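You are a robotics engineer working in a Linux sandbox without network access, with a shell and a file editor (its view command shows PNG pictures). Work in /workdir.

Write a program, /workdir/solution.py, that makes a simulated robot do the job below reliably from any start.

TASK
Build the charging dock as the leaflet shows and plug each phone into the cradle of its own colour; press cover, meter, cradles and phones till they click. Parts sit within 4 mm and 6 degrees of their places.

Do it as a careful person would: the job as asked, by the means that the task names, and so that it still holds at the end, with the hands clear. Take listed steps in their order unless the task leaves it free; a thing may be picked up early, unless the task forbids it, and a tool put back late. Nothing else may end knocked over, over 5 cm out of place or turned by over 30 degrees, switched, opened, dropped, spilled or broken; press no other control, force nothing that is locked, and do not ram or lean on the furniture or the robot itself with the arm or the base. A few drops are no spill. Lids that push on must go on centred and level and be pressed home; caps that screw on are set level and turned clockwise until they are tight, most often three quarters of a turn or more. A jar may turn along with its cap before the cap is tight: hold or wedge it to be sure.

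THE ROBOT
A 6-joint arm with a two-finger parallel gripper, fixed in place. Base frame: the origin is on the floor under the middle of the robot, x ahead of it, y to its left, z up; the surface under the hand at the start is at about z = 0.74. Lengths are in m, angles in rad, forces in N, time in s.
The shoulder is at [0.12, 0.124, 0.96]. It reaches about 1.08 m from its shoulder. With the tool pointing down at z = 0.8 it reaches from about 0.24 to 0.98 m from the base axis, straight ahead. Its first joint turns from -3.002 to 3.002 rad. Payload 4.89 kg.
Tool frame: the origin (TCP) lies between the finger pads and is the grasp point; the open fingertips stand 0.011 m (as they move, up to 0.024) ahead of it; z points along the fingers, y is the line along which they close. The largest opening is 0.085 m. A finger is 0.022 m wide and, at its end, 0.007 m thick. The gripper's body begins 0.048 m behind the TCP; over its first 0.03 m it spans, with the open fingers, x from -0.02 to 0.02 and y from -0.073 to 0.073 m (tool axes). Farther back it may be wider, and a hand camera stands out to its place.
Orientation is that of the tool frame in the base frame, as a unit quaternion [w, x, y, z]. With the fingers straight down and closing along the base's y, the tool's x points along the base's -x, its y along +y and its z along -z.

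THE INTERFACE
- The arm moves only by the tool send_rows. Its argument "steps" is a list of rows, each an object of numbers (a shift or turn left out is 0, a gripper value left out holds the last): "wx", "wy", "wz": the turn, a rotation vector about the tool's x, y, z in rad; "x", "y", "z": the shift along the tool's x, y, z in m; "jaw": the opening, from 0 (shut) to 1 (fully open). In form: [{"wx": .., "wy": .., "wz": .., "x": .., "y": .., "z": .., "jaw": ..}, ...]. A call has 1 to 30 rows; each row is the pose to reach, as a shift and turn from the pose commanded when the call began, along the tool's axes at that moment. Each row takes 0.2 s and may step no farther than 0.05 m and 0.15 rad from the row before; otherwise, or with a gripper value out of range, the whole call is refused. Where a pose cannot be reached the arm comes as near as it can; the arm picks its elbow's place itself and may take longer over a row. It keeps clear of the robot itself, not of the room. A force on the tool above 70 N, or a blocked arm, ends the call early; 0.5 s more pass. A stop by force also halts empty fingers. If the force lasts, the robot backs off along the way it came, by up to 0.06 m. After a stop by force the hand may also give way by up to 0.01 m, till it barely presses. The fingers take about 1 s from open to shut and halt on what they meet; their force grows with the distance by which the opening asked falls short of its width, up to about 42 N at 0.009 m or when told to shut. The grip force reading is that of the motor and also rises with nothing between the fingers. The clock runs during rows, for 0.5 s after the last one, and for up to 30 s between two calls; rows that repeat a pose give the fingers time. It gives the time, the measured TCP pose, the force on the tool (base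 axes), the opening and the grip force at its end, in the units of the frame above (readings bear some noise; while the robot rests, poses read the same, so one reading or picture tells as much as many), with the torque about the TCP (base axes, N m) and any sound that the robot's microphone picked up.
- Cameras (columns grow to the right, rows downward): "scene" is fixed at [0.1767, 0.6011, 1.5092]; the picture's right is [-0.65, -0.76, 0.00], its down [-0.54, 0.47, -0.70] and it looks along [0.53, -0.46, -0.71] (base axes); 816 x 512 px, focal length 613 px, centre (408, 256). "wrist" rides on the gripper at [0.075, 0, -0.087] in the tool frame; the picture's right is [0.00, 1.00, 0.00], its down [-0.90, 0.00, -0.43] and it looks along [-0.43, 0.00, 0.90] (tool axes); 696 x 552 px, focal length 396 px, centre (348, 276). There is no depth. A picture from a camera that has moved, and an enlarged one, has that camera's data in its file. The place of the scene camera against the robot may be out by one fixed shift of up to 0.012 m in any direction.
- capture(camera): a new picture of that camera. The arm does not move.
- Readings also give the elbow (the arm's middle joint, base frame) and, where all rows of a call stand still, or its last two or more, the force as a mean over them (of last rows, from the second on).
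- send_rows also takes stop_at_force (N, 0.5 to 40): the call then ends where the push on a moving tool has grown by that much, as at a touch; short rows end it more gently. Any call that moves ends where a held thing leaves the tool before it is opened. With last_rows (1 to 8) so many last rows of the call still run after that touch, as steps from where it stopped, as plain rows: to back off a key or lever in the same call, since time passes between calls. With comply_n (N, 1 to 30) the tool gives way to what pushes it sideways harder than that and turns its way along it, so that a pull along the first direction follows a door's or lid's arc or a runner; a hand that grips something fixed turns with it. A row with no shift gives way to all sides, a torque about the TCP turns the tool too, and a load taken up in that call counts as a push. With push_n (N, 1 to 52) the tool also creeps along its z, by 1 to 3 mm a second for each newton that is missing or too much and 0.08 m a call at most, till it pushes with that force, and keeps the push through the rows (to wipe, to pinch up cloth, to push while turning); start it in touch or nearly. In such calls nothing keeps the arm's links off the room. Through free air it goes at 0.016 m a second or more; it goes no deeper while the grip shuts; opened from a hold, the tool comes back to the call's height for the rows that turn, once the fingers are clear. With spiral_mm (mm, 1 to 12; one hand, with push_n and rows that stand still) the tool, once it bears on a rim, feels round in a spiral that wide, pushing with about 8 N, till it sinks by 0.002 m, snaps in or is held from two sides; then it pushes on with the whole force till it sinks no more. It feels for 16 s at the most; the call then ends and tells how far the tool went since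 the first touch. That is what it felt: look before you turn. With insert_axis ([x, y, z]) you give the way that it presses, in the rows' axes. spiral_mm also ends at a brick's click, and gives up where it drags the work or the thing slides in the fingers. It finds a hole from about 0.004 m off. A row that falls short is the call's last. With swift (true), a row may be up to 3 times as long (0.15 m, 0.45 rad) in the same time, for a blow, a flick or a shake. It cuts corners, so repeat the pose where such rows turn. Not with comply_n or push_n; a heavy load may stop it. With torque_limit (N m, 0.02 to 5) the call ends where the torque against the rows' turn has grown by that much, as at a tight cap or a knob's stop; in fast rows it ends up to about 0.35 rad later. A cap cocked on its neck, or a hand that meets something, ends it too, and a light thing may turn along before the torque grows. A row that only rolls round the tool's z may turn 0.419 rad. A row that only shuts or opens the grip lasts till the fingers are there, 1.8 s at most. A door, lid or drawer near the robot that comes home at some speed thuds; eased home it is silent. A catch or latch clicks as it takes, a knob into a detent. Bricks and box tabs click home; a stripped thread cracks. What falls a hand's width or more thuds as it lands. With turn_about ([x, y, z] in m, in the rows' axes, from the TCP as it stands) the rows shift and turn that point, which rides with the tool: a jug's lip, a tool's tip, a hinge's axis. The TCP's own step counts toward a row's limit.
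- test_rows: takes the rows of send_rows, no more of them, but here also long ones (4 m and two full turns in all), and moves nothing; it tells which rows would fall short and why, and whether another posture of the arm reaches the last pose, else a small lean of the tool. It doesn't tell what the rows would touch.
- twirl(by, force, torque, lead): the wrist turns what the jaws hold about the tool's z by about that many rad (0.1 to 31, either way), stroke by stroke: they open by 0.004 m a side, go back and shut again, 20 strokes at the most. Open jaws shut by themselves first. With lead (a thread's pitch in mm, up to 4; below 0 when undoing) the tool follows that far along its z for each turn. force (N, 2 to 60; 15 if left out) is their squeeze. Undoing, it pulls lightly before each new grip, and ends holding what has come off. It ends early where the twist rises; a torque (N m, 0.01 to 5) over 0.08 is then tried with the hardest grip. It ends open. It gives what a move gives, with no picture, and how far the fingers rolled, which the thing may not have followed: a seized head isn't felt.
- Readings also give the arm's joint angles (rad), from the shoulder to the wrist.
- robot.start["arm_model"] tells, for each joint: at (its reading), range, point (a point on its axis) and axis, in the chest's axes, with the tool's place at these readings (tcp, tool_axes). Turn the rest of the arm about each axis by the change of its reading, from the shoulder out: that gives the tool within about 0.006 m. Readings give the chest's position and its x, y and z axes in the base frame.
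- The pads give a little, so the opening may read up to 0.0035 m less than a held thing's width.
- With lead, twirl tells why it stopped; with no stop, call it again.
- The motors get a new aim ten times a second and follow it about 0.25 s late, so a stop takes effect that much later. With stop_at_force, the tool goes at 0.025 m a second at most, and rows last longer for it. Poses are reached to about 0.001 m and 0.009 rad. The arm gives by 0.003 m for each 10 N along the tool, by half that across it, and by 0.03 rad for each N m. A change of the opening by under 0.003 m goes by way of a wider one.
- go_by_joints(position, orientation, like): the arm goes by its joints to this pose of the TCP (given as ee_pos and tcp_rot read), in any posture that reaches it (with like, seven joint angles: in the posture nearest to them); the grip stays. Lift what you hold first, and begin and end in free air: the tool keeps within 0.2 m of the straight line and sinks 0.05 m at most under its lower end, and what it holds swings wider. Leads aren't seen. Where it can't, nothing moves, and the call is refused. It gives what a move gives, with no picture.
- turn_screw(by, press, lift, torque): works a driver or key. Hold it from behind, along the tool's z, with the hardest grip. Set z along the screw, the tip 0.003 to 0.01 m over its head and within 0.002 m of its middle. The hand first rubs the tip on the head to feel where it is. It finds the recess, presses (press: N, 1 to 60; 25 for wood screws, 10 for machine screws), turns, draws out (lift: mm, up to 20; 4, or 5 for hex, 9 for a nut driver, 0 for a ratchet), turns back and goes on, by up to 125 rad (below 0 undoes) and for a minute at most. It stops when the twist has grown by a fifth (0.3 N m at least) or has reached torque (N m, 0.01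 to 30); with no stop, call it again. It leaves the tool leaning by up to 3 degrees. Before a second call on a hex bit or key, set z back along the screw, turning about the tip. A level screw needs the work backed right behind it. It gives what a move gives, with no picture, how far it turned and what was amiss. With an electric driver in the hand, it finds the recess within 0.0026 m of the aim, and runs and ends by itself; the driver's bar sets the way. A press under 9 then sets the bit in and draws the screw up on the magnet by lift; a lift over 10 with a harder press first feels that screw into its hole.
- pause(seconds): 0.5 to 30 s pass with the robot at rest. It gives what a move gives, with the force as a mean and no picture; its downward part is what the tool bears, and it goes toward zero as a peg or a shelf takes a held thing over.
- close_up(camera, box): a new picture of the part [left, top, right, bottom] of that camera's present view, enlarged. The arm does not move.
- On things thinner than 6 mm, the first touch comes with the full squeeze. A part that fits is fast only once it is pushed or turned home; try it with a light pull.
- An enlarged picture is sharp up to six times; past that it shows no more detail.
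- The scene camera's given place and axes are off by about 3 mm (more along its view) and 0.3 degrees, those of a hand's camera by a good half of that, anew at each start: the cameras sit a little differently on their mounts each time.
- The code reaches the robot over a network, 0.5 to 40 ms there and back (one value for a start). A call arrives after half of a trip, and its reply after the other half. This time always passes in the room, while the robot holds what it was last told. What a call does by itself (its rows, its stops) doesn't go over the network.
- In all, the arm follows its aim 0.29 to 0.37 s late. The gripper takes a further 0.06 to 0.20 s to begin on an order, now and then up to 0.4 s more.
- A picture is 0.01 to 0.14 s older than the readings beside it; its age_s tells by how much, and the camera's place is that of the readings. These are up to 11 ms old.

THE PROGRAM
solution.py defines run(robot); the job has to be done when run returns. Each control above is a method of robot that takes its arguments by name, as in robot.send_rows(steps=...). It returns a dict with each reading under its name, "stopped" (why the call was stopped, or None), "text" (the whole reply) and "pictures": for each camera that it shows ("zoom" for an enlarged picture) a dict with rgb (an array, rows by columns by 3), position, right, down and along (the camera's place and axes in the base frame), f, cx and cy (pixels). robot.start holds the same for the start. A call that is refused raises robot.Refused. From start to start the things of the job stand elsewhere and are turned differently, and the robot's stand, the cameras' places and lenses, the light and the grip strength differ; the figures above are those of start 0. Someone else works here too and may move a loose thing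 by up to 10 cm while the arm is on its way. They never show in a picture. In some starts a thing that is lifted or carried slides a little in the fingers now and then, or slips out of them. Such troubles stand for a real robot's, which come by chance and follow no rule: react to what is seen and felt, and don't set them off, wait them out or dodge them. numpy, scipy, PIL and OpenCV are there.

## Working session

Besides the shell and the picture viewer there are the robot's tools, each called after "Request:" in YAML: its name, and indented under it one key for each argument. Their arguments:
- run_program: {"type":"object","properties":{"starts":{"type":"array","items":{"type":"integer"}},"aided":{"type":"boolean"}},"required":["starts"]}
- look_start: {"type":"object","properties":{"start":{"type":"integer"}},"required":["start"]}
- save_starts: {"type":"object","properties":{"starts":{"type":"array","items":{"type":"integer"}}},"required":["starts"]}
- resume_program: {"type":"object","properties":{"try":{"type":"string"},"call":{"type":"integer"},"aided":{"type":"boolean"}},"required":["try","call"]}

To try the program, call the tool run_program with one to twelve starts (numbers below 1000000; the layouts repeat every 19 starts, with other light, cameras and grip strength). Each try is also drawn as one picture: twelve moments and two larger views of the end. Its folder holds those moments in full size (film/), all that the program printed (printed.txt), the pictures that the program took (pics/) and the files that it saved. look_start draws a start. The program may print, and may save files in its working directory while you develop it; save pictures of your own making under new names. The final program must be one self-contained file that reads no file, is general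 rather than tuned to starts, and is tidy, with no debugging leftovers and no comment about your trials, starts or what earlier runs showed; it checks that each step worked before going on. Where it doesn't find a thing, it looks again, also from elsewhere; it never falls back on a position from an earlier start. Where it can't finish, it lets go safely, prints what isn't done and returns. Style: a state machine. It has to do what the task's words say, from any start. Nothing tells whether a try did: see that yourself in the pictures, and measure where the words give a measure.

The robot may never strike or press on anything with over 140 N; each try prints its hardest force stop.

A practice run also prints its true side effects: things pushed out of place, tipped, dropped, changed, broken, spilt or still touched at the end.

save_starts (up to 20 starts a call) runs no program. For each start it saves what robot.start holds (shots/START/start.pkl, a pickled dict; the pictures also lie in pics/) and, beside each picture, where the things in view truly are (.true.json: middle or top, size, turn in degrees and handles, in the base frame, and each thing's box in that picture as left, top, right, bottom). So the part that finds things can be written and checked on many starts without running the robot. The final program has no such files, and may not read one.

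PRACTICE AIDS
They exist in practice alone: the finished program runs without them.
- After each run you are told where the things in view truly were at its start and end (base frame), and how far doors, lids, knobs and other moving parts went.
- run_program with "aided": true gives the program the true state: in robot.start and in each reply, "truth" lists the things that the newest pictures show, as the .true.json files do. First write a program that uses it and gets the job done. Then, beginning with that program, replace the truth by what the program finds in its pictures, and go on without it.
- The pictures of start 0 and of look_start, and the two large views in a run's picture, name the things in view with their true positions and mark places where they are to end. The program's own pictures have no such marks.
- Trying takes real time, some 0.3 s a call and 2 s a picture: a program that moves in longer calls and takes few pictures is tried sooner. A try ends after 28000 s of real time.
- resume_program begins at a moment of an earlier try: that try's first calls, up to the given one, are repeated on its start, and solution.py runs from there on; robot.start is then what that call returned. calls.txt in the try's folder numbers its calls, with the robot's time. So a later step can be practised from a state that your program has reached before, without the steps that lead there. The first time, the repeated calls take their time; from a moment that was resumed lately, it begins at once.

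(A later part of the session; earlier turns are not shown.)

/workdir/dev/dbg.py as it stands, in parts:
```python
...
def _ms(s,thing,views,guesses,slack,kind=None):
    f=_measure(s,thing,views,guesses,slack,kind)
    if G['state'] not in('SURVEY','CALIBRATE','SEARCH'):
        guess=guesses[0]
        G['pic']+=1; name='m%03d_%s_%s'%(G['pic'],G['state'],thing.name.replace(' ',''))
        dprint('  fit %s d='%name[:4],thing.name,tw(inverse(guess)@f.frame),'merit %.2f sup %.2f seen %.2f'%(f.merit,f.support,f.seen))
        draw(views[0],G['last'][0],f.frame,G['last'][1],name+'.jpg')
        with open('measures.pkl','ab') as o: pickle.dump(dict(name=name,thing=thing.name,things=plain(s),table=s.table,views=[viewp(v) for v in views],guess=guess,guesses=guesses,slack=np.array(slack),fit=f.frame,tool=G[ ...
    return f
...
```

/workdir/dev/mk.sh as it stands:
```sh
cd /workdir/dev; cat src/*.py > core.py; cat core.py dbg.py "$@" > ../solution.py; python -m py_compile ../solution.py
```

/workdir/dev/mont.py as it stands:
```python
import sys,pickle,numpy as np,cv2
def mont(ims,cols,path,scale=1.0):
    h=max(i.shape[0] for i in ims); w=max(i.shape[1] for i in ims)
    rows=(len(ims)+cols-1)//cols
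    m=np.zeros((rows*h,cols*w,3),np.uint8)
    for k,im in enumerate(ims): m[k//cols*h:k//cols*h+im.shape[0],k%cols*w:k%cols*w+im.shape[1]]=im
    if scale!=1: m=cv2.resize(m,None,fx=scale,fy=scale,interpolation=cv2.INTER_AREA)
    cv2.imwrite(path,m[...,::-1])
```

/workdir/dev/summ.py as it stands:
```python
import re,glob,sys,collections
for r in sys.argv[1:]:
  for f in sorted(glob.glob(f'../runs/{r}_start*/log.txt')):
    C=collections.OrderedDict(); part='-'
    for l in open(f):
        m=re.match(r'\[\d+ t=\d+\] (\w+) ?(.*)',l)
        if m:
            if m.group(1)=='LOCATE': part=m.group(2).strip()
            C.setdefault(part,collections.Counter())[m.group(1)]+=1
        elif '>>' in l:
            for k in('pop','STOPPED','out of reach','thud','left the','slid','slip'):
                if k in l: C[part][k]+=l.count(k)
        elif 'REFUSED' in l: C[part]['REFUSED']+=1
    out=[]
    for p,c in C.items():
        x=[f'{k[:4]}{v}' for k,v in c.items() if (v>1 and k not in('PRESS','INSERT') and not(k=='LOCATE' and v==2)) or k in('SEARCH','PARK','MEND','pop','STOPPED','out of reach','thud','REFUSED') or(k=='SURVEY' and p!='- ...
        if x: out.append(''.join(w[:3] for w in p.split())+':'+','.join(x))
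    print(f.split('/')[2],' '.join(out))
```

Request:
run_program:
  starts: [97,105,106,107,108,109,110,111,112,113]

```text
start 97: the program ran to its end; ended at 838 s after 631 calls; force stops 0; side effects: none; picture: runs/033_start97/film.png
truly, at the start (base frame, m): dock base middle [0.457, 0.2, 0.752], turned 5.0 degrees; power module middle [0.72, -0.09, 0.755], turned 177.0 degrees; divider middle [0.451, -0.068, 0.786], turned 35.0 degrees; divider middle [0.48, -0.048, 0.786], turned 35.0 degrees; divider middle [0.506, -0.029, 0.786], turned 35.0 degrees; divider middle [0.529, -0.012, 0.787], turned 35.0 degrees; divider middle [0.555, 0.006, 0.787], turned 35.0 degrees; divider middle [0.581, 0.025, 0.787], turned 35.0 degrees; module cover middle [0.72, 0.151, 0.756], turned -61.0 degrees; current meter middle [0.632, 0.313, 0.75], turned 95.0 degrees; red cradle middle [0.719, 0.304, 0.756], turned 166.0 degrees; red mended phone middle [0.568, 0.601, 0.822], turned 165.0 degrees; yellow cradle middle [0.516, 0.384, 0.756], turned 177.0 degrees; yellow mended phone middle [0.646, 0.581, 0.822], turned 165.0 degrees; green cradle middle [0.828, 0.051, 0.754], turned 111.0 degrees; green mended phone middle [0.491, 0.621, 0.822], turned 165.0 degrees
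truly, at the end (base frame, m): dock base middle [0.456, 0.201, 0.752], turned 5.0 degrees; divider middle [0.523, 0.208, 0.789], turned 5.0 degrees; divider middle [0.484, 0.204, 0.789], turned 5.0 degrees; divider middle [0.44, 0.2, 0.789], turned 5.0 degrees; divider middle [0.397, 0.195, 0.789], turned 5.0 degrees; divider middle [0.356, 0.191, 0.788], turned 5.0 degrees; divider middle [0.317, 0.187, 0.788], turned 5.0 degrees; module cover middle [0.574, 0.212, 0.778], turned 5.0 degrees; current meter middle [0.574, 0.212, 0.794], turned 5.0 degrees; red cradle middle [0.338, 0.19, 0.77], turned -175.0 degrees; red mended phone middle [0.337, 0.19, 0.838], turned 5.0 degrees; yellow cradle middle [0.38, 0.194, 0.771], turned -175.0 degrees; yellow mended phone middle [0.379, 0.194, 0.839], turned 5.0 degrees; green cradle middle [0.421, 0.198, 0.771], turned -175.0 degrees; green mended phone middle [0.421, 0.198, 0.839], turned 5.0 degrees; blue cradle middle [0.463, 0.201, 0.771], turned 5.0 degrees
The dock is built and the phones are plugged in.

start 105: the program ran to its end; ended at 698 s after 475 calls; force stops 0; side effects: none; picture: runs/033_start105/film.png
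truly, at the start (base frame, m): dock base middle [0.54, 0.245, 0.753], turned -90.0 degrees; power module middle [0.732, 0.135, 0.756], turned 113.0 degrees; divider middle [0.422, -0.069, 0.786], turned 4.0 degrees; divider middle [0.457, -0.066, 0.786], turned 4.0 degrees; divider middle [0.489, -0.064, 0.786], turned 4.0 degrees; divider middle [0.518, -0.062, 0.787], turned 4.0 degrees; divider middle [0.55, -0.06, 0.787], turned 4.0 degrees; divider middle [0.582, -0.058, 0.787], turned 4.0 degrees; module cover middle [0.65, 0.252, 0.756], turned -7.0 degrees; current meter middle [0.734, 0.005, 0.75], turned 38.0 degrees; red cradle middle [0.675, 0.354, 0.756], turned -76.0 degrees; red mended phone middle [0.573, 0.496, 0.822], turned 170.0 degrees; yellow cradle middle [0.355, 0.319, 0.754], turned -167.0 degrees; yellow mended phone middle [0.651, 0.482, 0.822], turned 170.0 degrees; green cradle middle [0.4, 0.216, 0.754], turned -56.0 degrees; green mended phone middle [0.494, 0.511, 0.822], turned 170.0 degrees
truly, at the end (base frame, m): dock base middle [0.539, 0.245, 0.753], turned -90.0 degrees; divider middle [0.539, 0.175, 0.79], turned 90.0 degrees; divider middle [0.539, 0.217, 0.79], turned 90.0 degrees; divider middle [0.539, 0.259, 0.79], turned 90.0 degrees; divider middle [0.539, 0.299, 0.79], turned 90.0 degrees; divider middle [0.539, 0.343, 0.79], turned 90.0 degrees; divider middle [0.539, 0.385, 0.79], turned 90.0 degrees; module cover middle [0.539, 0.127, 0.778], turned -90.0 degrees; current meter middle [0.539, 0.127, 0.794], turned -90.0 degrees; red cradle middle [0.539, 0.364, 0.772], turned -90.0 degrees; red mended phone middle [0.539, 0.364, 0.84], turned -90.0 degrees; yellow cradle middle [0.539, 0.322, 0.772], turned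 90.0 degrees; yellow mended phone middle [0.539, 0.322, 0.84], turned -90.0 degrees; green cradle middle [0.539, 0.28, 0.772], turned -90.0 degrees; green mended phone middle [0.539, 0.28, 0.84], turned -90.0 degrees; blue cradle middle [0.539, 0.238, 0.772], turned -90.0 degrees
The dock is built and the phones are plugged in.

start 106: the program ran to its end; ended at 695 s after 478 calls; force stops 0; side effects: none; picture: runs/033_start106/film.png
truly, at the start (base frame, m): dock base middle [0.569, 0.177, 0.752], turned 83.0 degrees; power module middle [0.819, 0.011, 0.756], turned 84.0 degrees; divider middle [0.477, -0.15, 0.785], turned 16.0 degrees; divider middle [0.511, -0.141, 0.786], turned 16.0 degrees; divider middle [0.542, -0.132, 0.786], turned 16.0 degrees; divider middle [0.57, -0.125, 0.786], turned 16.0 degrees; divider middle [0.6, -0.116, 0.787], turned 16.0 degrees; divider middle [0.631, -0.107, 0.787], turned 16.0 degrees; module cover middle [0.732, -0.037, 0.756], turned 75.0 degrees; current meter middle [0.561, -0.28, 0.748], turned 8.0 degrees; red cradle middle [0.804, 0.21, 0.756], turned -153.0 degrees; red mended phone middle [0.625, 0.438, 0.821], turned -177.0 degrees; yellow cradle middle [0.691, 0.156, 0.756], turned -161.0 degrees; yellow mended phone middle [0.705, 0.442, 0.822], turned -177.0 degrees; green cradle middle [0.816, 0.107, 0.756], turned -26.0 degrees; green mended phone middle [0.545, 0.433, 0.821], turned -177.0 degrees
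truly, at the end (base frame, m): dock base middle [0.568, 0.177, 0.752], turned 82.0 degrees; divider middle [0.565, 0.162, 0.789], turned 82.0 degrees; divider middle [0.559, 0.119, 0.789], turned 83.0 degrees; divider middle [0.554, 0.081, 0.789], turned 82.0 degrees; divider middle [0.548, 0.036, 0.789], turned -97.0 degrees; red cradle middle [0.552, 0.06, 0.771], turned -98.0 degrees; red mended phone middle [0.55, 0.06, 0.839], turned 82.0 degrees; yellow cradle middle [0.557, 0.101, 0.771], turned -98.0 degrees; yellow mended phone middle [0.556, 0.101, 0.839], turned 82.0 degrees; green cradle middle [0.563, 0.143, 0.771], turned -98.0 degrees; green mended phone middle [0.561, 0.143, 0.839], turned 82.0 degrees; blue cradle middle [0.568, 0.184, 0.771], turned -98.0 degrees; blue mended phone middle [0.567, 0.185, 0.839], turned 82.0 degrees; divider stand middle [0.556, -0.128, 0.753], turned -74.0 degrees
The dock is built and the phones are plugged in.

start 107: the program ran to its end; ended at 675 s after 491 calls; force stops 0; side effects: none; picture: runs/033_start107/film.png
truly, at the start (base frame, m): dock base middle [0.5, 0.17, 0.752], turned 66.0 degrees; power module middle [0.823, 0.023, 0.756], turned -51.0 degrees; divider middle [0.506, -0.098, 0.786], turned 8.0 degrees; divider middle [0.541, -0.093, 0.786], turned 8.0 degrees; divider middle [0.573, -0.089, 0.786], turned 8.0 degrees; divider middle [0.601, -0.084, 0.786], turned 8.0 degrees; divider middle [0.633, -0.08, 0.787], turned 8.0 degrees; divider middle [0.664, -0.075, 0.787], turned 8.0 degrees; module cover middle [0.771, -0.204, 0.755], turned 57.0 degrees; current meter middle [0.815, 0.142, 0.75], turned -12.0 degrees; red cradle middle [0.692, 0.244, 0.756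], turned 17.0 degrees; red mended phone middle [0.68, 0.46, 0.822], turned -180.0 degrees; yellow cradle middle [0.477, 0.444, 0.754], turned -159.0 degrees; yellow mended phone middle [0.76, 0.46, 0.822], turned -180.0 degrees; green cradle middle [0.805, 0.253, 0.756], turned -23.0 degrees; green mended phone middle [0.6, 0.46, 0.822], turned -180.0 degrees
truly, at the end (base frame, m): dock base middle [0.499, 0.17, 0.752], turned 66.0 degrees; divider middle [0.528, 0.233, 0.79], turned 66.0 degrees; divider middle [0.51, 0.195, 0.789], turned 65.0 degrees; divider middle [0.494, 0.157, 0.789], turned 66.0 degrees; divider middle [0.476, 0.119, 0.789], turned 66.0 degrees; divider middle [0.458, 0.078, 0.788], turned 66.0 degrees; divider middle [0.44, 0.041, 0.788], turned 66.0 degrees; module cover middle [0.548, 0.277, 0.778], turned 65.0 degrees; current meter middle [0.548, 0.277, 0.794], turned 65.0 degrees; red cradle middle [0.45, 0.061, 0.77], turned 66.0 degrees; red mended phone middle [0.449, 0.061, 0.838], turned 66.0 degrees; yellow cradle middle [0.467, 0.1, 0.771], turned 65.0 degrees; yellow mended phone middle [0.467, 0.099, 0.839], turned 65.0 degrees; green cradle middle [0.484, 0.138, 0.771], turned -114.0 degrees; green mended phone middle [0.484, 0.137, 0.839], turned 66.0 degrees; blue cradle middle [0.502, 0.176, 0.771], turned 66.0 degrees
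The dock is built and the phones are plugged in.

start 108: the program ran to its end; ended at 719 s after 501 calls; force stops 0; side effects: none; picture: runs/033_start108/film.png
truly, at the start (base frame, m): dock base middle [0.64, 0.095, 0.753], turned -90.0 degrees; power module middle [0.508, -0.016, 0.754], turned -115.0 degrees; divider middle [0.552, -0.198, 0.787], turned 14.0 degrees; divider middle [0.586, -0.19, 0.787], turned 14.0 degrees; divider middle [0.617, -0.183, 0.787], turned 14.0 degrees; divider middle [0.648, -0.175, 0.787], turned 14.0 degrees; divider middle [0.676, -0.168, 0.787], turned 14.0 degrees; divider middle [0.707, -0.161, 0.787], turned 14.0 degrees; module cover middle [0.837, -0.131, 0.756], turned -39.0 degrees; current meter middle [0.741, 0.055, 0.75], turned 87.0 degrees; red cradle middle [0.791, 0.132, 0.756], turned -123.0 degrees; red mended phone middle [0.624, 0.379, 0.821], turned 167.0 degrees; yellow cradle middle [0.742, 0.279, 0.756], turned -94.0 degrees; yellow mended phone middle [0.702, 0.362, 0.822], turned 167.0 degrees; green cradle middle [0.837, -0.008, 0.756], turned 166.0 degrees; green mended phone middle [0.546, 0.397, 0.821], turned 167.0 degrees
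truly, at the end (base frame, m): dock base middle [0.639, 0.095, 0.753], turned -90.0 degrees; divider middle [0.639, 0.024, 0.79], turned -90.0 degrees; divider middle [0.64, 0.07, 0.79], turned -90.0 degrees; divider middle [0.639, 0.112, 0.79], turned -90.0 degrees; divider middle [0.64, 0.151, 0.79], turned 90.0 degrees; divider middle [0.64, 0.193, 0.79], turned 90.0 degrees; divider middle [0.639, 0.235, 0.79], turned 90.0 degrees; module cover middle [0.64, -0.023, 0.778], turned -90.0 degrees; current meter middle [0.64, -0.023, 0.794], turned -89.0 degrees; red cradle middle [0.639, 0.214, 0.772], turned -90.0 degrees; red mended phone middle [0.639, 0.214, 0.84], turned -90.0 degrees; yellow cradle middle [0.639, 0.172, 0.772], turned -90.0 degrees; yellow mended phone middle [0.639, 0.172, 0.84], turned -90.0 degrees; green cradle middle [0.639, 0.13, 0.772], turned 90.0 degrees; green mended phone middle [0.639, 0.13, 0.84], turned -90.0 degrees; blue cradle middle [0.639, 0.088, 0.772], turned -90.0 degrees
The dock is built and the phones are plugged in.

start 109: the program ran to its end; ended at 669 s after 482 calls; force stops 0; side effects: none; picture: runs/033_start109/film.png
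truly, at the start (base frame, m): dock base middle [0.64, 0.195, 0.753], turned -90.0 degrees; power module middle [0.482, 0.202, 0.754], turned -161.0 degrees; divider middle [0.506, -0.126, 0.786], turned -1.0 degrees; divider middle [0.542, -0.126, 0.786], turned -1.0 degrees; divider middle [0.573, -0.127, 0.786], turned -1.0 degrees; divider middle [0.602, -0.128, 0.786], turned -1.0 degrees; divider middle [0.634, -0.129, 0.787], turned -1.0 degrees; divider middle [0.666, -0.129, 0.787], turned -1.0 degrees; module cover middle [0.764, -0.003, 0.756], turned -58.0 degrees; current meter middle [0.499, 0.097, 0.748], turned 48.0 degrees; red cradle middle [0.8, 0.2, 0.756], turned -86.0 degrees; red mended phone middle [0.616, 0.497, 0.821], turned 163.0 degrees; yellow cradle middle [0.82, 0.124, 0.756], turned 51.0 degrees; yellow mended phone middle [0.693, 0.474, 0.822], turned 163.0 degrees; green cradle middle [0.562, 0.385, 0.756], turned -91.0 degrees; green mended phone middle [0.54, 0.52, 0.821], turned 163.0 degrees
truly, at the end (base frame, m): dock base middle [0.639, 0.195, 0.753], turned -90.0 degrees; divider middle [0.639, 0.335, 0.79], turned 90.0 degrees; divider middle [0.639, 0.293, 0.79], turned 90.0 degrees; divider middle [0.64, 0.251, 0.79], turned 90.0 degrees; divider middle [0.64, 0.212, 0.79], turned 90.0 degrees; divider middle [0.64, 0.166, 0.79], turned 90.0 degrees; divider middle [0.64, 0.125, 0.79], turned -90.0 degrees; module cover middle [0.639, 0.077, 0.778], turned -90.0 degrees; current meter middle [0.639, 0.077, 0.794], turned -90.0 degrees; red cradle middle [0.639, 0.314, 0.772], turned -90.0 degrees; red mended phone middle [0.639, 0.314, 0.84], turned -90.0 degrees; yellow cradle middle [0.639, 0.272, 0.772], turned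 90.0 degrees; yellow mended phone middle [0.639, 0.272, 0.84], turned -90.0 degrees; green cradle middle [0.639, 0.23, 0.772], turned -90.0 degrees; green mended phone middle [0.639, 0.23, 0.84], turned -90.0 degrees; blue cradle middle [0.639, 0.188, 0.772], turned -90.0 degrees
The dock is built and the phones are plugged in.

start 110: the program ran to its end; ended at 676 s after 493 calls; force stops 0; side effects: none; picture: runs/033_start110/film.png
truly, at the start (base frame, m): dock base middle [0.59, 0.095, 0.753], turned -90.0 degrees; power module middle [0.749, 0.036, 0.756], turned -149.0 degrees; divider middle [0.415, -0.227, 0.785], turned 2.0 degrees; divider middle [0.45, -0.225, 0.785], turned 2.0 degrees; divider middle [0.482, -0.224, 0.786], turned 2.0 degrees; divider middle [0.511, -0.223, 0.786], turned 2.0 degrees; divider middle [0.543, -0.222, 0.787], turned 2.0 degrees; divider middle [0.575, -0.221, 0.787], turned 2.0 degrees; module cover middle [0.731, -0.066, 0.756], turned -71.0 degrees; current meter middle [0.461, 0.11, 0.748], turned 59.0 degrees; red cradle middle [0.681, 0.129, 0.756], turned 175.0 degrees; red mended phone middle [0.644, 0.37, 0.822], turned -178.0 degrees; yellow cradle middle [0.717, 0.249, 0.756], turned -108.0 degrees; yellow mended phone middle [0.724, 0.373, 0.822], turned -178.0 degrees; green cradle middle [0.388, 0.091, 0.754], turned 150.0 degrees; green mended phone middle [0.564, 0.368, 0.822], turned -178.0 degrees
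truly, at the end (base frame, m): dock base middle [0.589, 0.095, 0.753], turned -90.0 degrees; divider middle [0.59, 0.235, 0.79], turned 90.0 degrees; divider middle [0.589, 0.193, 0.79], turned 90.0 degrees; divider middle [0.59, 0.154, 0.79], turned 90.0 degrees; divider middle [0.59, 0.112, 0.79], turned -90.0 degrees; divider middle [0.59, 0.064, 0.79], turned -90.0 degrees; divider middle [0.589, 0.025, 0.79], turned -90.0 degrees; module cover middle [0.59, -0.023, 0.778], turned -90.0 degrees; current meter middle [0.59, -0.023, 0.794], turned -90.0 degrees; red cradle middle [0.589, 0.214, 0.772], turned 90.0 degrees; red mended phone middle [0.589, 0.214, 0.84], turned -90.0 degrees; yellow cradle middle [0.589, 0.172, 0.772], turned -90.0 degrees; yellow mended phone middle [0.589, 0.172, 0.84], turned -90.0 degrees; green cradle middle [0.589, 0.13, 0.772], turned 90.0 degrees; green mended phone middle [0.589, 0.13, 0.84], turned -90.0 degrees; blue cradle middle [0.589, 0.088, 0.772], turned -90.0 degrees
The dock is built and the phones are plugged in.

start 111: the program crashed; ended at 139 s after 52 calls; force stops 0; side effects: none; picture: runs/033_start111/film.png
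truly, at the start (base frame, m): dock base middle [0.627, 0.026, 0.752], turned -167.0 degrees; power module middle [0.654, 0.32, 0.756], turned 30.0 degrees; divider middle [0.564, -0.172, 0.786], turned -13.0 degrees; divider middle [0.599, -0.18, 0.786], turned -13.0 degrees; divider middle [0.63, -0.187, 0.786], turned -13.0 degrees; divider middle [0.658, -0.193, 0.786], turned -13.0 degrees; divider middle [0.689, -0.201, 0.787], turned -13.0 degrees; divider middle [0.72, -0.208, 0.787], turned -13.0 degrees; module cover middle [0.836, -0.238, 0.755], turned 83.0 degrees; current meter middle [0.877, -0.152, 0.75], turned -76.0 degrees; red cradle middle [0.878, 0.215, 0.756], turned -173.0 degrees; red mended phone middle [0.688, 0.456, 0.822], turned -171.0 degrees; yellow cradle middle [0.836, 0.313, 0.756], turned 95.0 degrees; yellow mended phone middle [0.767, 0.468, 0.822], turned -171.0 degrees; green cradle middle [0.855, 0.102, 0.756], turned -153.0 degrees; green mended phone middle [0.609, 0.444, 0.822], turned -171.0 degrees
truly, at the end (base frame, m): dock base middle [0.627, 0.026, 0.752], turned -167.0 degrees; power module middle [0.618, 0.275, 0.77], turned -140.0 degrees; divider middle [0.564, -0.172, 0.786], turned -13.0 degrees; divider middle [0.599, -0.18, 0.786], turned -13.0 degrees; divider middle [0.63, -0.187, 0.786], turned -13.0 degrees; divider middle [0.658, -0.193, 0.786], turned -13.0 degrees; divider middle [0.689, -0.201, 0.787], turned -13.0 degrees; divider middle [0.72, -0.208, 0.787], turned -13.0 degrees; module cover middle [0.836, -0.238, 0.755], turned 83.0 degrees; current meter middle [0.877, -0.152, 0.75], turned -76.0 degrees; red cradle middle [0.878, 0.215, 0.756], turned -173.0 degrees; red mended phone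 middle [0.688, 0.456, 0.822], turned -171.0 degrees; yellow cradle middle [0.836, 0.313, 0.756], turned 95.0 degrees; yellow mended phone middle [0.767, 0.468, 0.822], turned -171.0 degrees; green cradle middle [0.855, 0.102, 0.756], turned -153.0 degrees; green mended phone middle [0.609, 0.444, 0.822], turned -171.0 degrees
Traceback (most recent call last):
  File "solution.py", line 1725, in run
    def run(robot): Job(_Spy(robot)).run()
                    ~~~~~~~~~~~~~~~~~~~~^^
  File "solution.py", line 1270, in run
    state = getattr(self, state.name.lower())()
  File "solution.py", line 1696, in g
    t0=_time.process_time(); r=f(s); t0=_time.process_time()-t0
                               ~^^^
  File "solution.py", line 1467, in locate
    fit = bench.measure_at_rest(part, views, guesses, part.holder)
  File "solution.py", line 1025, in measure_at_rest
    standing = self.measure(thing, views, [guess for guess in guesses if guess[2, 2] > 0.98], TABLE_SLACK)
  File "solution.py", line 1656, in _ms
    guess=guesses[0]
          ~~~~~~~^^^
IndexError: list index out of range

start 112: the program ran to its end; ended at 764 s after 527 calls; force stops 0; side effects: none; picture: runs/033_start112/film.png
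truly, at the start (base frame, m): dock base middle [0.445, 0.062, 0.752], turned 178.0 degrees; power module middle [0.642, 0.013, 0.756], turned 1.0 degrees; divider middle [0.514, -0.109, 0.787], turned -12.0 degrees; divider middle [0.548, -0.117, 0.787], turned -12.0 degrees; divider middle [0.58, -0.124, 0.787], turned -12.0 degrees; divider middle [0.611, -0.13, 0.787], turned -12.0 degrees; divider middle [0.639, -0.137, 0.787], turned -12.0 degrees; divider middle [0.671, -0.144, 0.787], turned -12.0 degrees; module cover middle [0.725, 0.045, 0.756], turned -84.0 degrees; current meter middle [0.736, -0.045, 0.75], turned -151.0 degrees; red cradle middle [0.519, 0.378, 0.756], turned -2.0 degrees; red mended phone middle [0.632, 0.496, 0.822], turned 179.0 degrees; yellow cradle middle [0.746, 0.367, 0.756], turned -154.0 degrees; yellow mended phone middle [0.712, 0.494, 0.822], turned 179.0 degrees; green cradle middle [0.663, 0.186, 0.756], turned -103.0 degrees; green mended phone middle [0.552, 0.498, 0.822], turned 179.0 degrees
truly, at the end (base frame, m): dock base middle [0.443, 0.063, 0.752], turned 178.0 degrees; divider middle [0.583, 0.057, 0.79], turned -2.0 degrees; divider middle [0.538, 0.058, 0.79], turned -2.0 degrees; divider middle [0.496, 0.06, 0.789], turned -2.0 degrees; divider middle [0.454, 0.063, 0.789], turned -2.0 degrees; divider middle [0.414, 0.063, 0.789], turned -2.0 degrees; divider middle [0.372, 0.065, 0.789], turned -2.0 degrees; module cover middle [0.325, 0.067, 0.776], turned 177.0 degrees; current meter middle [0.325, 0.067, 0.792], turned 178.0 degrees; red cradle middle [0.562, 0.058, 0.772], turned 178.0 degrees; red mended phone middle [0.561, 0.058, 0.84], turned 178.0 degrees; yellow cradle middle [0.52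, 0.06, 0.772], turned -2.0 degrees; yellow mended phone middle [0.519, 0.06, 0.84], turned 178.0 degrees; green cradle middle [0.478, 0.061, 0.771], turned 178.0 degrees; green mended phone middle [0.477, 0.061, 0.84], turned 178.0 degrees; blue cradle middle [0.436, 0.063, 0.771], turned -2.0 degrees
The dock is built and the phones are plugged in.

start 113: the program ran to its end; ended at 754 s after 530 calls; force stops 0; side effects: none; picture: runs/033_start113/film.png
truly, at the start (base frame, m): dock base middle [0.54, 0.195, 0.753], turned -90.0 degrees; power module middle [0.706, 0.064, 0.756], turned -179.0 degrees; divider middle [0.461, -0.027, 0.787], turned 2.0 degrees; divider middle [0.496, -0.026, 0.787], turned 2.0 degrees; divider middle [0.528, -0.025, 0.787], turned 2.0 degrees; divider middle [0.56, -0.024, 0.787], turned 2.0 degrees; divider middle [0.589, -0.023, 0.787], turned 2.0 degrees; divider middle [0.621, -0.022, 0.787], turned 2.0 degrees; module cover middle [0.632, -0.184, 0.755], turned -43.0 degrees; current meter middle [0.725, -0.097, 0.75], turned -66.0 degrees; red cradle middle [0.716, 0.264, 0.756], turned 135.0 degrees; red mended phone middle [0.583, 0.502, 0.822], turned -174.0 degrees; yellow cradle middle [0.362, 0.387, 0.754], turned 16.0 degrees; yellow mended phone middle [0.663, 0.51, 0.822], turned -174.0 degrees; green cradle middle [0.723, 0.181, 0.756], turned -91.0 degrees; green mended phone middle [0.503, 0.494, 0.822], turned -174.0 degrees
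truly, at the end (base frame, m): dock base middle [0.539, 0.195, 0.753], turned -90.0 degrees; divider middle [0.539, 0.125, 0.79], turned -90.0 degrees; divider middle [0.54, 0.164, 0.79], turned 90.0 degrees; divider middle [0.539, 0.209, 0.79], turned 90.0 degrees; divider middle [0.539, 0.254, 0.79], turned 90.0 degrees; divider middle [0.54, 0.293, 0.79], turned 90.0 degrees; divider middle [0.539, 0.338, 0.79], turned 90.0 degrees; module cover middle [0.539, 0.077, 0.778], turned -90.0 degrees; current meter middle [0.539, 0.077, 0.794], turned -90.0 degrees; red cradle middle [0.539, 0.314, 0.772], turned 90.0 degrees; red mended phone middle [0.539, 0.314, 0.84], turned -90.0 degrees; yellow cradle middle [0.539, 0.272, 0.772], turned -90.0 degrees; yellow mended phone middle [0.539, 0.272, 0.84], turned -90.0 degrees; green cradle middle [0.539, 0.23, 0.772], turned -90.0 degrees; green mended phone middle [0.539, 0.23, 0.84], turned -90.0 degrees; blue cradle middle [0.539, 0.188, 0.772], turned -90.0 degrees
The dock is built and the phones are plugged in.
```

```bash
cd /workdir/dev; export OMP_NUM_THREADS=1; sed -i "s/if G\['state'\] not in('SURVEY','CALIBRATE','SEARCH'):/if G['state'] not in('SURVEY','CALIBRATE','SEARCH') and len(guesses):/" dbg.py; sh mk.sh; python summ.py 033; grep -h calib ../runs/033_*/log.txt; cut -c1-170 ../runs/033_start111/log.txt | tail -32
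```

```text
033_start105 met:CHEC2 purpho:CHEC2 blupho:CHEC2 grepho:CHEC2 yelpho:CHEC2 redpho:CHEC2
033_start106 met:CHEC2 purpho:CHEC2 blupho:CHEC2 grepho:CHEC2 yelpho:CHEC2 redpho:CHEC2
033_start107 met:CHEC2 purcra:GRAS2,PARK1,STOP1 purpho:CHEC2 blupho:CHEC2 grepho:CHEC2 yelpho:CHEC2 redpho:CHEC2
033_start108 cov:SEAR1 met:AIM2,CHEC2 purpho:CHEC2 blupho:CHEC2 grepho:CHEC2 yelpho:CHEC2 redpho:CHEC2
033_start109 met:CHEC2 purpho:CHEC2 blupho:CHEC2 grepho:CHEC2 yelpho:CHEC2 redpho:CHEC2
033_start110 cov:SEAR1 met:CHEC2 purpho:CHEC2 blupho:CHEC2 grepho:CHEC2 yelpho:CHEC2 redpho:CHEC2
033_start111 powmod:LOCA3,GRAS2,STOP2,left2,SEAR1,PARK1
033_start112 met:LOCA3,GRAS2,SEAR1,CHEC2 purpho:CHEC2 blupho:CHEC3,PUSH2 grepho:CHEC2 yelpho:CHEC2 redpho:CARR2,ALIG2,SEAR1,CHEC2
033_start113 powmod:LOCA3,GRAS2,SEAR1 met:CHEC2 purpho:CHEC2,pop1 blupho:CHEC2 grepho:CHEC3,PUSH2 yelpho:CHEC2 redpho:GRAS2,STOP1,left2,CHEC2
033_start97 cov:GRAS2,STOP1,left2 met:GRAS2,CARR2,STOP1,thud1,left2,SEAR1,CHEC2 grecra:ALIG8,AIM12,CHEC2 div3:ALIG2,AIM2 purpho:CHEC2 blupho:LOCA3,GRAS2,STOP1,left2,CHEC2 grepho:CHEC2 redpho:CHEC2
  calib 5 [ 0.2 -0.4 -0.2 -1.7 -0.8 0.7] 0.99 [ 540.4 244.9 763.4 0.6 -0.1 -1569.7]
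  calib 5 [ 0.3 0.6 0.4 2.4 -1. 0.1] 0.99 [ 568.4 177.2 762.8 -18.7 -16.2 1441. ]
  calib 5 [-0.5 0.2 -0.2 0.3 1.9 -0. ] 0.99 [ 500.2 169.9 763. 0.9 -8.2 1142.9]
  calib 5 [ 0.5 0.1 0. 0.2 -1.7 -0.4] 0.97 [ 640.3 95.2 763.6 -0.3 0.8 -1572. ]
  calib 5 [-0.4 2. 0.1 6.9 0.9 1. ] 0.98 [ 640.1 194.7 763. 2.1 0. -1571.7]
  calib 5 [ 0.3 0.4 -0.4 1. -1.2 -0.4] 0.99 [ 590.2 95. 763.7 1.8 -0.7 -1573.2]
  calib 5 [ 0.2 -0.3 -0.3 -1.5 -0.6 -1. ] 0.99 [ 627. 25.9 762.6 12.5 1.7 -2905.5]
  calib 5 [-0. -0. -0.4 -0.5 0.1 -0.9] 0.99 [ 445.1 62. 762.8 -14.5 1.5 3102.1]
  calib 5 [ 0.5 -0.1 -0.2 -0.4 -1.6 -1.4] 1.00 [ 540.2 195. 763.5 0.1 -1. -1569.9]
  calib 5 [-0.4 0.1 0.3 0.5 1.3 -0.4] 0.97 [456.8 200.1 763.1 -0.8 -8. 90.2]
[20 t=56] LOCATE power module
  fit m001 d= power module [-0. -0. -0.6 -0.6 0. 2.7] merit 0.99 sup 1.00 seen 0.67
  grip w 40 yaw 120 roll -0.00 pitch 0.00 at [654.5 319.8 770.3] up [ 0.2 -0. 100. ] 
[23 t=73] GRASP 
  grip 39.8 F 41.0 [ 0.2 -0.1 0.2]
[27 t=79] CARRY 
  >> 28 ['stopped in row 15: the held thing left the tool; the commanded pose is now the measured one', 'STOPPED stopped in row 15: the held thing left the tool; the comm
[28 t=82] SEARCH 
  recover power module False None 
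  recover power module False None 
  recover power module False None 
  recover power module False None 
  recover power module False None 
  recover power module False None 
  rummage power module 6 True [701. 211. 757.] [ 2.3 -1.6 -100. ]
  cpu 14
[40 t=101] LOCATE power module
  fit m002 d= power module [ 0.9 -0.2 -0.7 -2.1 -0.1 -9.2] merit 0.10 sup 0.73 seen 0.67
  fit m003 d= power module [ 0.3 2.1 -0.2 -9.2 -16. 6.4] merit 0.86 sup 1.00 seen 0.49
  fit m004 d= power module [ 0.8 -1.8 0.2 -9.4 15.9 -6.4] merit 0.64 sup 0.75 seen 0.65
  fit m005 d= power module [ -0.8 1.8 0.2 9.4 -15.9 -6.4] merit 0.64 sup 0.75 seen 0.65
  fit m006 d= power module [-0.3 -2.1 -0.2 9.2 16. 6.4] merit 0.86 sup 1.00 seen 0.49
  grip w 40 yaw 85 roll -0.01 pitch -0.66 at [701.5 209.1 743.2] up [ 0.7 -0.7 -100. ] askew
[42 t=117] GRASP 
  grip 39.9 F 40.9 [-0. 0.1 -0.1]
[46 t=124] PARK 
  at [602.7 293.1 844.2] [-0.1 -0.6 -0.3]
  >> 48 ["stopped in row 2: the force on the tool changed by as much as was asked; the commanded pose now lies on the row's line, as far along as the tool got", "STOPPED 
  at [604.4 291.6 796.8] [-0.1 0.5 0.3]
  at [604.3 291.7 795.7] [-0.2 0.1 0.2]
  at [603.7 294.2 848.1] [-0.7 0. 0.4]
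[50 t=134] LOCATE power module
```

Request:
run_program:
  starts: [111]

```text
start 111: the program ran to its end; ended at 657 s after 484 calls; force stops 0; side effects: none; picture: runs/034_start111/film.png
truly, at the start (base frame, m): dock base middle [0.627, 0.026, 0.752], turned -167.0 degrees; power module middle [0.654, 0.32, 0.756], turned 30.0 degrees; divider middle [0.564, -0.172, 0.786], turned -13.0 degrees; divider middle [0.599, -0.18, 0.786], turned -13.0 degrees; divider middle [0.63, -0.187, 0.786], turned -13.0 degrees; divider middle [0.658, -0.193, 0.786], turned -13.0 degrees; divider middle [0.689, -0.201, 0.787], turned -13.0 degrees; divider middle [0.72, -0.208, 0.787], turned -13.0 degrees; module cover middle [0.836, -0.238, 0.755], turned 83.0 degrees; current meter middle [0.877, -0.152, 0.75], turned -76.0 degrees; red cradle middle [0.878, 0.215, 0.756], turned -173.0 degrees; red mended phone middle [0.688, 0.456, 0.822], turned -171.0 degrees; yellow cradle middle [0.836, 0.313, 0.756], turned 95.0 degrees; yellow mended phone middle [0.767, 0.468, 0.822], turned -171.0 degrees; green cradle middle [0.855, 0.102, 0.756], turned -153.0 degrees; green mended phone middle [0.609, 0.444, 0.822], turned -171.0 degrees
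truly, at the end (base frame, m): dock base middle [0.627, 0.026, 0.752], turned -167.0 degrees; divider middle [0.76, 0.057, 0.79], turned 13.0 degrees; divider middle [0.719, 0.048, 0.79], turned 13.0 degrees; divider middle [0.681, 0.039, 0.789], turned 13.0 degrees; divider middle [0.637, 0.028, 0.789], turned 13.0 degrees; divider middle [0.599, 0.019, 0.789], turned 14.0 degrees; divider middle [0.558, 0.01, 0.789], turned 13.0 degrees; module cover middle [0.512, -0.001, 0.776], turned -167.0 degrees; current meter middle [0.512, -0.001, 0.792], turned -167.0 degrees; red cradle middle [0.742, 0.053, 0.772], turned -167.0 degrees; red mended phone middle [0.742, 0.053, 0.84], turned -167.0 degrees; yellow cradle middle [0.701, 0.044, 0.772], turned 13.0 degrees; yellow mended phone middle [0.701, 0.043, 0.84], turned -167.0 degrees; green cradle middle [0.661, 0.034, 0.771], turned -167.0 degrees; green mended phone middle [0.66, 0.034, 0.84], turned -167.0 degrees; blue cradle middle [0.62, 0.024, 0.771], turned 13.0 degrees
The dock is built and the phones are plugged in.
```

```bash
cd /workdir/dev; export OMP_NUM_THREADS=1; python summ.py 034; awk '/LOCATE green cradle/{f=1} /LOCATE yellow cradle/{f=0} f' ../runs/033_start97/log.txt | cut -c1-150 | head -130
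```

```text
034_start111 powmod:LOCA3,GRAS2,STOP1,left2 met:CHEC2 purpho:CHEC2 blupho:CHEC2 grepho:pop1,CHEC2 yelpho:CHEC2 redpho:CHEC2
[158 t=254] LOCATE green cradle
  fit m035 d= green cradle [ 0.8 0.2 0.1 -0.9 -0. -7. ] merit 0.95 sup 0.96 seen 0.69
  grip w 22 yaw 21 roll -0.00 pitch -0.00 at [829.3 51. 767.1] up [ -0.1 -0. 100. ] 
[160 t=258] GRASP 
  grip 22.3 F 42.0 [-0.1 -0.1 0.1]
[164 t=264] CARRY 
[165 t=268] ALIGN 
  fit m036 d= dock [ 0.3 -0.4 -0.2 0.3 -0.1 -0.7] merit 0.88 sup 0.91 seen 0.48
  fit m037 d= green cradle [ 1.1 1.1 -1.7 -12.6 -0.5 -4. ] merit 0.07 sup 0.13 seen 0.63
  fit m038 d= green cradle [ 3.5 5.5 8.1 94.8 8.2 -1.1] merit 0.04 sup 0.10 seen 0.58
[170 t=270] AIM 
  cmd [-0. 0. 9.] is [ 0.7 -5.7 16.3] [-6 -1 6] F [ -4.7 -17.7 23.4]
  cmd [-0.5 4. 9. ] is [ 0.7 2. 16.1] [-5 -8 -1] F [ -2.9 -12.7 22.9]
  cmd [-0.9 2.6 9. ] is [ 0.5 2.5 16.2] [ -1 -12 -1] F [-0.8 -2.6 22.5]
[173 t=274] INSERT 
  cmd [-1.3 0.8 2.5] is [-0.7 2.5 15.3] [ 11 -13 0] F [-5.5 -1.5 36.6]
[174 t=275] AIM 
  cmd [-0. 0. 9.] is [-0.6 2.1 15.6] [10 -8 0] F [-3.1 2.8 18.9]
  cmd [ 0.4 -1.5 9. ] is [ 0.1 0.5 15.5] [ 8 -4 2] F [-5.5 5.2 18.7]
[176 t=278] INSERT 
  cmd [ 0.3 -1.8 2.5] is [ 0.5 -0. 15.3] [ 8 -10 0] F [-7.6 2.3 34.5]
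[177 t=279] AIM 
  cmd [1.2 0. 9. ] is [ 0.5 0. 15.5] [ 4 -3 0] F [-6.2 -2.4 21.8]
[178 t=280] INSERT 
  cmd [ 1.7 -0. 2.5] is [ 1.1 0.2 15.5] [ 4 -5 0] F [-9.8 -3.1 38.2]
[179 t=281] AIM 
  cmd [-1.2 0. 9. ] is [ 0.7 0.3 15.6] [ 5 -15 -4] F [ 1.5 -2. 19.9]
  cmd [-2.6 -0.2 9. ] is [ 0.1 0.1 15.1] [ 8 -13 -1] F [ 0.4 0.3 19.4]
  cmd [-3.5 -0.3 9. ] is [-0.3 -0.1 15.2] [ 8 -15 -1] F [ 1.6 0.1 16.8]
[182 t=285] INSERT 
  cmd [-4.1 -0.2 2.5] is [-1.5 0. 14.5] [ 9 -20 -4] F [-2.2 -2.5 34.9]
[183 t=286] AIM 
[183 t=286] ALIGN 
  fit m039 d= dock [-0.3 0.9 0.1 0.2 0.1 -4.2] merit 0.87 sup 0.90 seen 0.45
  fit m040 d= green cradle [ 0.2 0.7 -6. -21.4 -0.8 -7. ] merit 0.37 sup 0.37 seen 0.65
  fit m041 d= green cradle [ 0.2 -7.6 -10. -42.7 8.3 -9.6] merit 0.63 sup 0.69 seen 0.65
[188 t=289] AIM 
  cmd [-0. -0. 9.] is [-1.1 -0.9 9.8] [ 0 -2 2] F [ 0.2 -0.1 -0.7]
  cmd [0.8 0.6 9. ] is [-0.5 -0.2 9.6] [ 2 -3 2] F [-0.1 -0.1 -0.1]
[190 t=291] INSERT 
  cmd [1.1 0.7 2.5] is [0.5 0.5 3.4] [-2 -2 4] F [-1.7 -1.2 2.2]
[191 t=293] PRESS 
  cmd [0.9 0.6 1. ] is [0.7 0.6 3.3] [ 0 -5 4] F [-2.5 -0.9 8. ]
  cmd [ 0.6 0.6 -0.5] is [0.9 0.6 3.3] [ 0 -5 6] F [-3.4 -5.3 11.4]
  cmd [ 0.1 -0.3 -2. ] is [1.1 0.1 3.3] [ 3 -8 2] F [-3.6 2. 13.9]
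  cmd [-0.5 -0. -3.5] is [ 1.2 -0.1 3.2] [ 0 -7 4] F [-4.5 -1. 17. ]
  cmd [-1.2 -0.1 -5. ] is [1.1 0.2 3.2] [ 1 -12 4] F [-3.5 -1.5 21.4]
[196 t=299] ALIGN 
  fit m042 d= dock [ 0.4 0. -0. 0.3 -0.2 1.1] merit 0.88 sup 0.90 seen 0.48
  fit m043 d= green cradle [ 0.1 -0.5 -0.6 -4.9 1.8 1. ] merit 0.57 sup 0.67 seen 0.65
  fit m044 d= green cradle [ 0. -0.5 -0.6 -6.2 17.6 0.6] merit 0.58 sup 0.68 seen 0.65
[201 t=302] AIM 
  cmd [-0. -0. 9.] is [ 1.1 -0.9 7.8] [ 0 -1 0] F [ 0.2 -0.4 -0.7]
  cmd [-0.8 0.7 9. ] is [-1.1 0.3 7.9] [ 0 -1 0] F [ 0. -0. -0.3]
  cmd [0. 0.5 9. ] is [-0.5 0.8 8.1] [0 2 0] F [-0.1 -0.3 0.1]
[204 t=306] INSERT 
  cmd [ 0.3 -0.1 2.5] is [0.3 0.2 3. ] [ 3 -1 0] F [-0.4 0.9 1.6]
[205 t=307] PRESS 
  cmd [ 0.3 -0. 1. ] is [0.3 0.2 2.9] [ 3 -1 3] F [-1.1 -0.2 5.9]
  cmd [ 0.2 -0. -0.5] is [0.4 0.2 2.9] [ 4 -2 3] F [-2.3 -0.1 8.5]
  cmd [-0.1 -0. -2. ] is [0.4 0.6 2.8] [ 5 -6 3] F [-2.1 -1.8 13.7]
  cmd [-0.4 -0.2 -3.5] is [-0. 0.7 2.8] [ 5 -9 3] F [-0.7 -0.6 16. ]
  cmd [-0.4 -0.3 -5. ] is [-0.3 0.6 2.7] [ 7 -8 3] F [-2.9 1. 19.9]
[210 t=313] ALIGN 
  fit m045 d= dock [ 0. -0.1 0.3 0.5 -0.3 -0.1] merit 0.86 sup 0.89 seen 0.50
  fit m046 d= green cradle [ 0. -0. -0. -2. 1.2 0.2] merit 0.58 sup 0.68 seen 0.65
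  fit m047 d= green cradle [ 0. -0.3 -0.3 -5.6 20. 0.4] merit 0.62 sup 0.74 seen 0.65
[215 t=316] AIM 
  cmd [0. 0. 9.] is [0.1 1.1 8.6] [-1 -2 3] F [ 0.3 0.1 -0.7]
  cmd [-0.1 -0.8 9. ] is [0.9 0.5 8.2] [-1 -2 3] F [-0.1 0.1 -0.1]
  cmd [-0.7 -1.1 9. ] is [-0.8 0.5 8.4] [-1 -2 3] F [ 0.1 0.2 -0.2]
[218 t=320] INSERT 
  cmd [-0.2 -1.5 2.5] is [ 0.8 -0.2 4. ] [3 0 0] F [-0.5 2.6 3.1]
[219 t=321] PRESS 
  cmd [-0.2 -1.1 1. ] is [1. 0.5 3.2] [ 4 -2 0] F [0.6 4. 6.4]
  cmd [-0.2 -0.5 -0.5] is [0.7 0.8 2.6] [ 7 -5 3] F [-1.4 2.3 8.7]
  cmd [-0.3 -0.2 -2. ] is [0.9 0.8 2.6] [ 6 -3 3] F [-2.5 0.2 11.3]
  cmd [-0.7 -0.2 -3.5] is [0.9 0.7 2.4] [ 6 -6 3] F [-2.8 1.9 15.9]
  cmd [-1.1 0.1 -5. ] is [0.8 0.9 2.4] [ 7 -8 3] F [-2.6 -1.1 18.5]
[224 t=327] ALIGN 
  fit m048 d= dock [-0.2 0.2 -0.5 0.1 -0.3 0.2] merit 0.87 sup 0.90 seen 0.49
  fit m049 d= green cradle [-0. 0.1 0.2 -0.6 0.2 -0.6] merit 0.60 sup 0.71 seen 0.65
  fit m050 d= green cradle [-0. 0.2 0.3 -3.3 21.9 -0.8] merit 0.58 sup 0.68 seen 0.65
[229 t=330] AIM 
  cmd [1.2 1.2 9. ] is [2.3 2. 8.5] [1 0 2] F [ 0.3 -0.1 -0.6]
  cmd [0.4 0.6 9. ] is [1.3 1.2 9.2] [1 0 2] F [-0.1 -0.1 -0.1]
[231 t=333] INSERT 
  cmd [0.4 0.6 2.5] is [1. 1.4 3.2] [ 1 -3 2] F [ 0.3 -3. 2.5]
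[232 t=334] PRESS 
  cmd [0.4 0.2 1. ] is [0.9 1.3 3.1] [ 1 -3 2] F [-0.6 -0.8 5.6]
  cmd [ 0.4 0.1 -0.5] is [1. 1.4 3.1] [ 3 -3 3] F [-2.5 -0.5 11. ]
  cmd [ 0. 0.1 -2. ] is [1.1 1.2 3. ] [ 3 -6 2] F [-1.9 1.1 13.4]
  cmd [-0.2 0.2 -3.5] is [1.2 1.2 3. ] [ 5 -4 3] F [-4.6 -0.1 19.9]
[236 t=339] ALIGN 
  fit m051 d= dock [-0. -0.2 0.2 -0.1 0. -0.2] merit 0.86 sup 0.89 seen 0.49
  fit m052 d= green cradle [ 0. 0. 0.1 -5.8 1.4 -0.6] merit 0.61 sup 0.72 seen 0.65
  fit m053 d= green cradle [ 0. 0. 0.2 -8.3 30.8 -0.8] merit 0.62 sup 0.74 seen 0.65
[241 t=342] AIM 
  cmd [1.2 1.2 9. ] is [-0. 0.9 9.1] [ 0 -1 1] F [ 0.2 0.1 -0.7]
  cmd [2.1 1.4 9. ] is [1.3 0.8 8.9] [ 0 -1 1] F [ 0.3 0.2 -0.3]
[243 t=345] INSERT 
  cmd [2. 1.7 2.5] is [1.4 0.9 3.4] [ 2 -2 2] F [-0. -0.2 2.5]
[244 t=346] PRESS 
  cmd [2. 1.7 1. ] is [1.5 1. 3.3] [ 2 -2 2] F [-0.9 -0.7 5.9]
  cmd [ 2. 1.7 -0.5] is [1.6 1.4 3.1] [ 2 -2 2] F [-2.3 -3.9 9.4]
  cmd [ 1.6 1.1 -2. ] is [1.7 1.3 3. ] [ 2 -5 2] F [-2. -3.8 14.4]
  cmd [ 1.4 0.5 -3.5] is [1.5 1.3 2.8] [ 3 -7 2] F [-1.9 -1.8 19.3]
[248 t=351] ALIGN 
  fit m054 d= dock [ 0. -0.1 0. -0. 0.1 -0.1] merit 0.82 sup 0.84 seen 0.49
  fit m055 d= green cradle [-0. 0.1 0.3 -7. 1.3 -0.7] merit 0.60 sup 0.71 seen 0.65
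  fit m056 d= green cradle [ 0. 0. 0.2 -9.8 30.7 -0.6] merit 0.62 sup 0.74 seen 0.65
[253 t=354] AIM 
  cmd [1.2 1.2 9. ] is [1.8 3. 9.4] [-3 -3 0] F [-0. 0.1 -0.4]
  cmd [ 0.8 -0. 9. ] is [0.8 0.9 9.3] [-3 -3 0] F [ 0.1 0.1 -0.6]
[255 t=357] INSERT 
  cmd [1.1 0.1 2.5] is [1.5 1.6 4. ] [ 3 -3 2] F [-0.4 -0.3 1. ]
[256 t=358] PRESS 
  cmd [1.1 0.1 1. ] is [1.8 1.5 3.8] [ 4 -1 2] F [-1.8 1. 5.8]
  cmd [ 0.8 0.2 -0.5] is [1.9 1.4 3.7] [ 7 -7 2] F [-1.2 0.6 10.7]
  cmd [ 0.7 0.2 -2. ] is [1.9 1.4 3.7] [ 5 -9 0] F [-0.4 -1.5 13.4]
  cmd [ 0.7 0.1 -3.5] is [1.9 1.4 3.7] [ 8 -9 2] F [-2.2 0.6 16.7]
  cmd [ 0.4 0.1 -5. ] is [2. 1.1 3.3] [ 8 -9 2] F [-1.8 1.3 20.7]
[261 t=364] ALIGN 
  fit m057 d= dock [ 0.1 0. 0.1 -0.1 -0.1 -0.6] merit 0.83 sup 0.86 seen 0.45
  fit m058 d= green cradle [ 0. 0. 0.1 -5.5 2.3 -0.2] merit 0.64 sup 0.76 seen 0.65
  fit m059 d= green cradle [-0. 0.6 1.1 -2. 85.7 0.7] merit 0.69 sup 0.81 seen 0.73
[266 t=367] AIM 
  cmd [1.2 1.2 9. ] is [1.7 1.9 8.7] [3 0 2] F [ 0.2 0.1 -0.7]
[267 t=368] INSERT 
  cmd [0.8 0.7 2.5] is [1.2 1.9 4.3] [3 2 1] F [-2.1 -2.8 6.8]
```

```bash
cd /workdir/dev; export OMP_NUM_THREADS=1; python sheet.py 033_start97 37 38 41 44 56 59; awk '/LOCATE green cradle/{f=1} /LOCATE yellow cradle/{f=0} f' ../runs/033_start97/log.txt | cut -c1-150 | tail -n +131 | head -30; cat sheet.py
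```

```text
[268 t=370] PRESS 
  cmd [0.5 0.3 1. ] is [1.1 1.9 4. ] [ 7 4 -3] F [-3.7 -1.4 11.3]
  cmd [-0. 0.2 -0.5] is [0.1 1. 2.9] [ 8 2 -1] F [-3.4 -1.1 12. ]
  cmd [-0.5 0.1 -2. ] is [ 0.1 -0.1 0.2] [1 1 5] F [-1.8 -3.5 8.4]
  cmd [-0.7 -0.4 -3.5] is [ 0.2 -0. 0.1] [3 3 5] F [-2.5 -3.1 13.2]
  cmd [-1.1 -0.9 -5. ] is [ 0.2 -0.3 0.1] [1 1 5] F [-3.2 0.9 16.8]
  cmd [-1.5 -0.8 -6.5] is [ 0.3 -0.3 0. ] [3 3 5] F [-3.3 1.2 19.9]
[276 t=380] CHECK 
  fit m060 d= dock [-0. 0. -0. -0.1 0.1 -0.5] merit 0.88 sup 0.91 seen 0.41
  fit m061 d= green cradle [-0.2 -0.5 0.6 -1.9 -3. 3.9] merit 0.99 sup 1.00 seen 0.60
[277 t=380] PUSH 
  at [421.5 199. 870.5] [-0.7 0. -0.4]
  at [423.6 198.7 816.1] [-0.5 0. 0. ]
  at [423.4 198.2 812.3] [ 0.9 -0.4 -0.5]
  at [422.4 198.6 811.1] [ 0.7 -0.4 -0.9]
  at [422.6 198.8 810.1] [0. 0.5 0.1]
  at [421.7 198. 810. ] [ 0.2 -1.2 1.5]
  >> 284 ['heard: snap']
  at [421.8 197.9 808.9] [-1.2 1. 3.2]
  at [421.9 197.5 867.6] [ 0.1 -1.5 -0.9]
[285 t=393] CHECK 
  fit m062 d= dock [ 0. -0.1 -0. -0.2 -0. 0.1] merit 0.85 sup 0.88 seen 0.43
  fit m063 d= green cradle [-0. 0.1 0.1 0. -0.4 5. ] merit 0.99 sup 1.00 seen 0.66
import sys,glob,cv2,numpy as np
from mont import mont
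run=sys.argv[1]; ims=[]
for n in sys.argv[2:]:
    if n.isdigit(): f=sorted(glob.glob(f'../runs/{run}/m{int(n):03d}_*'))[0]
    elif '/' in n and ':' in n: r,k=n.split('/:'); f=sorted(glob.glob(f'../runs/{r}/m{int(k):03d}_*'))[0]
    else: f=sorted(glob.glob(f'../runs/{run}/{n}'))[0]
    im=cv2.imread(f)[...,::-1].copy()
    if im.shape[1]>900: im=cv2.resize(im,None,fx=816/im.shape[1],fy=816/im.shape[1],interpolation=cv2.INTER_AREA)
    cv2.putText(im,f.split('/')[-1][:34],(5,20),0,0.6,(255,255,0),2); ims.append(im)
mont(ims,2 if len(ims)<=4 else 3,'/tmp/s.png',1.0 if len(ims)<=4 else 0.8)
```

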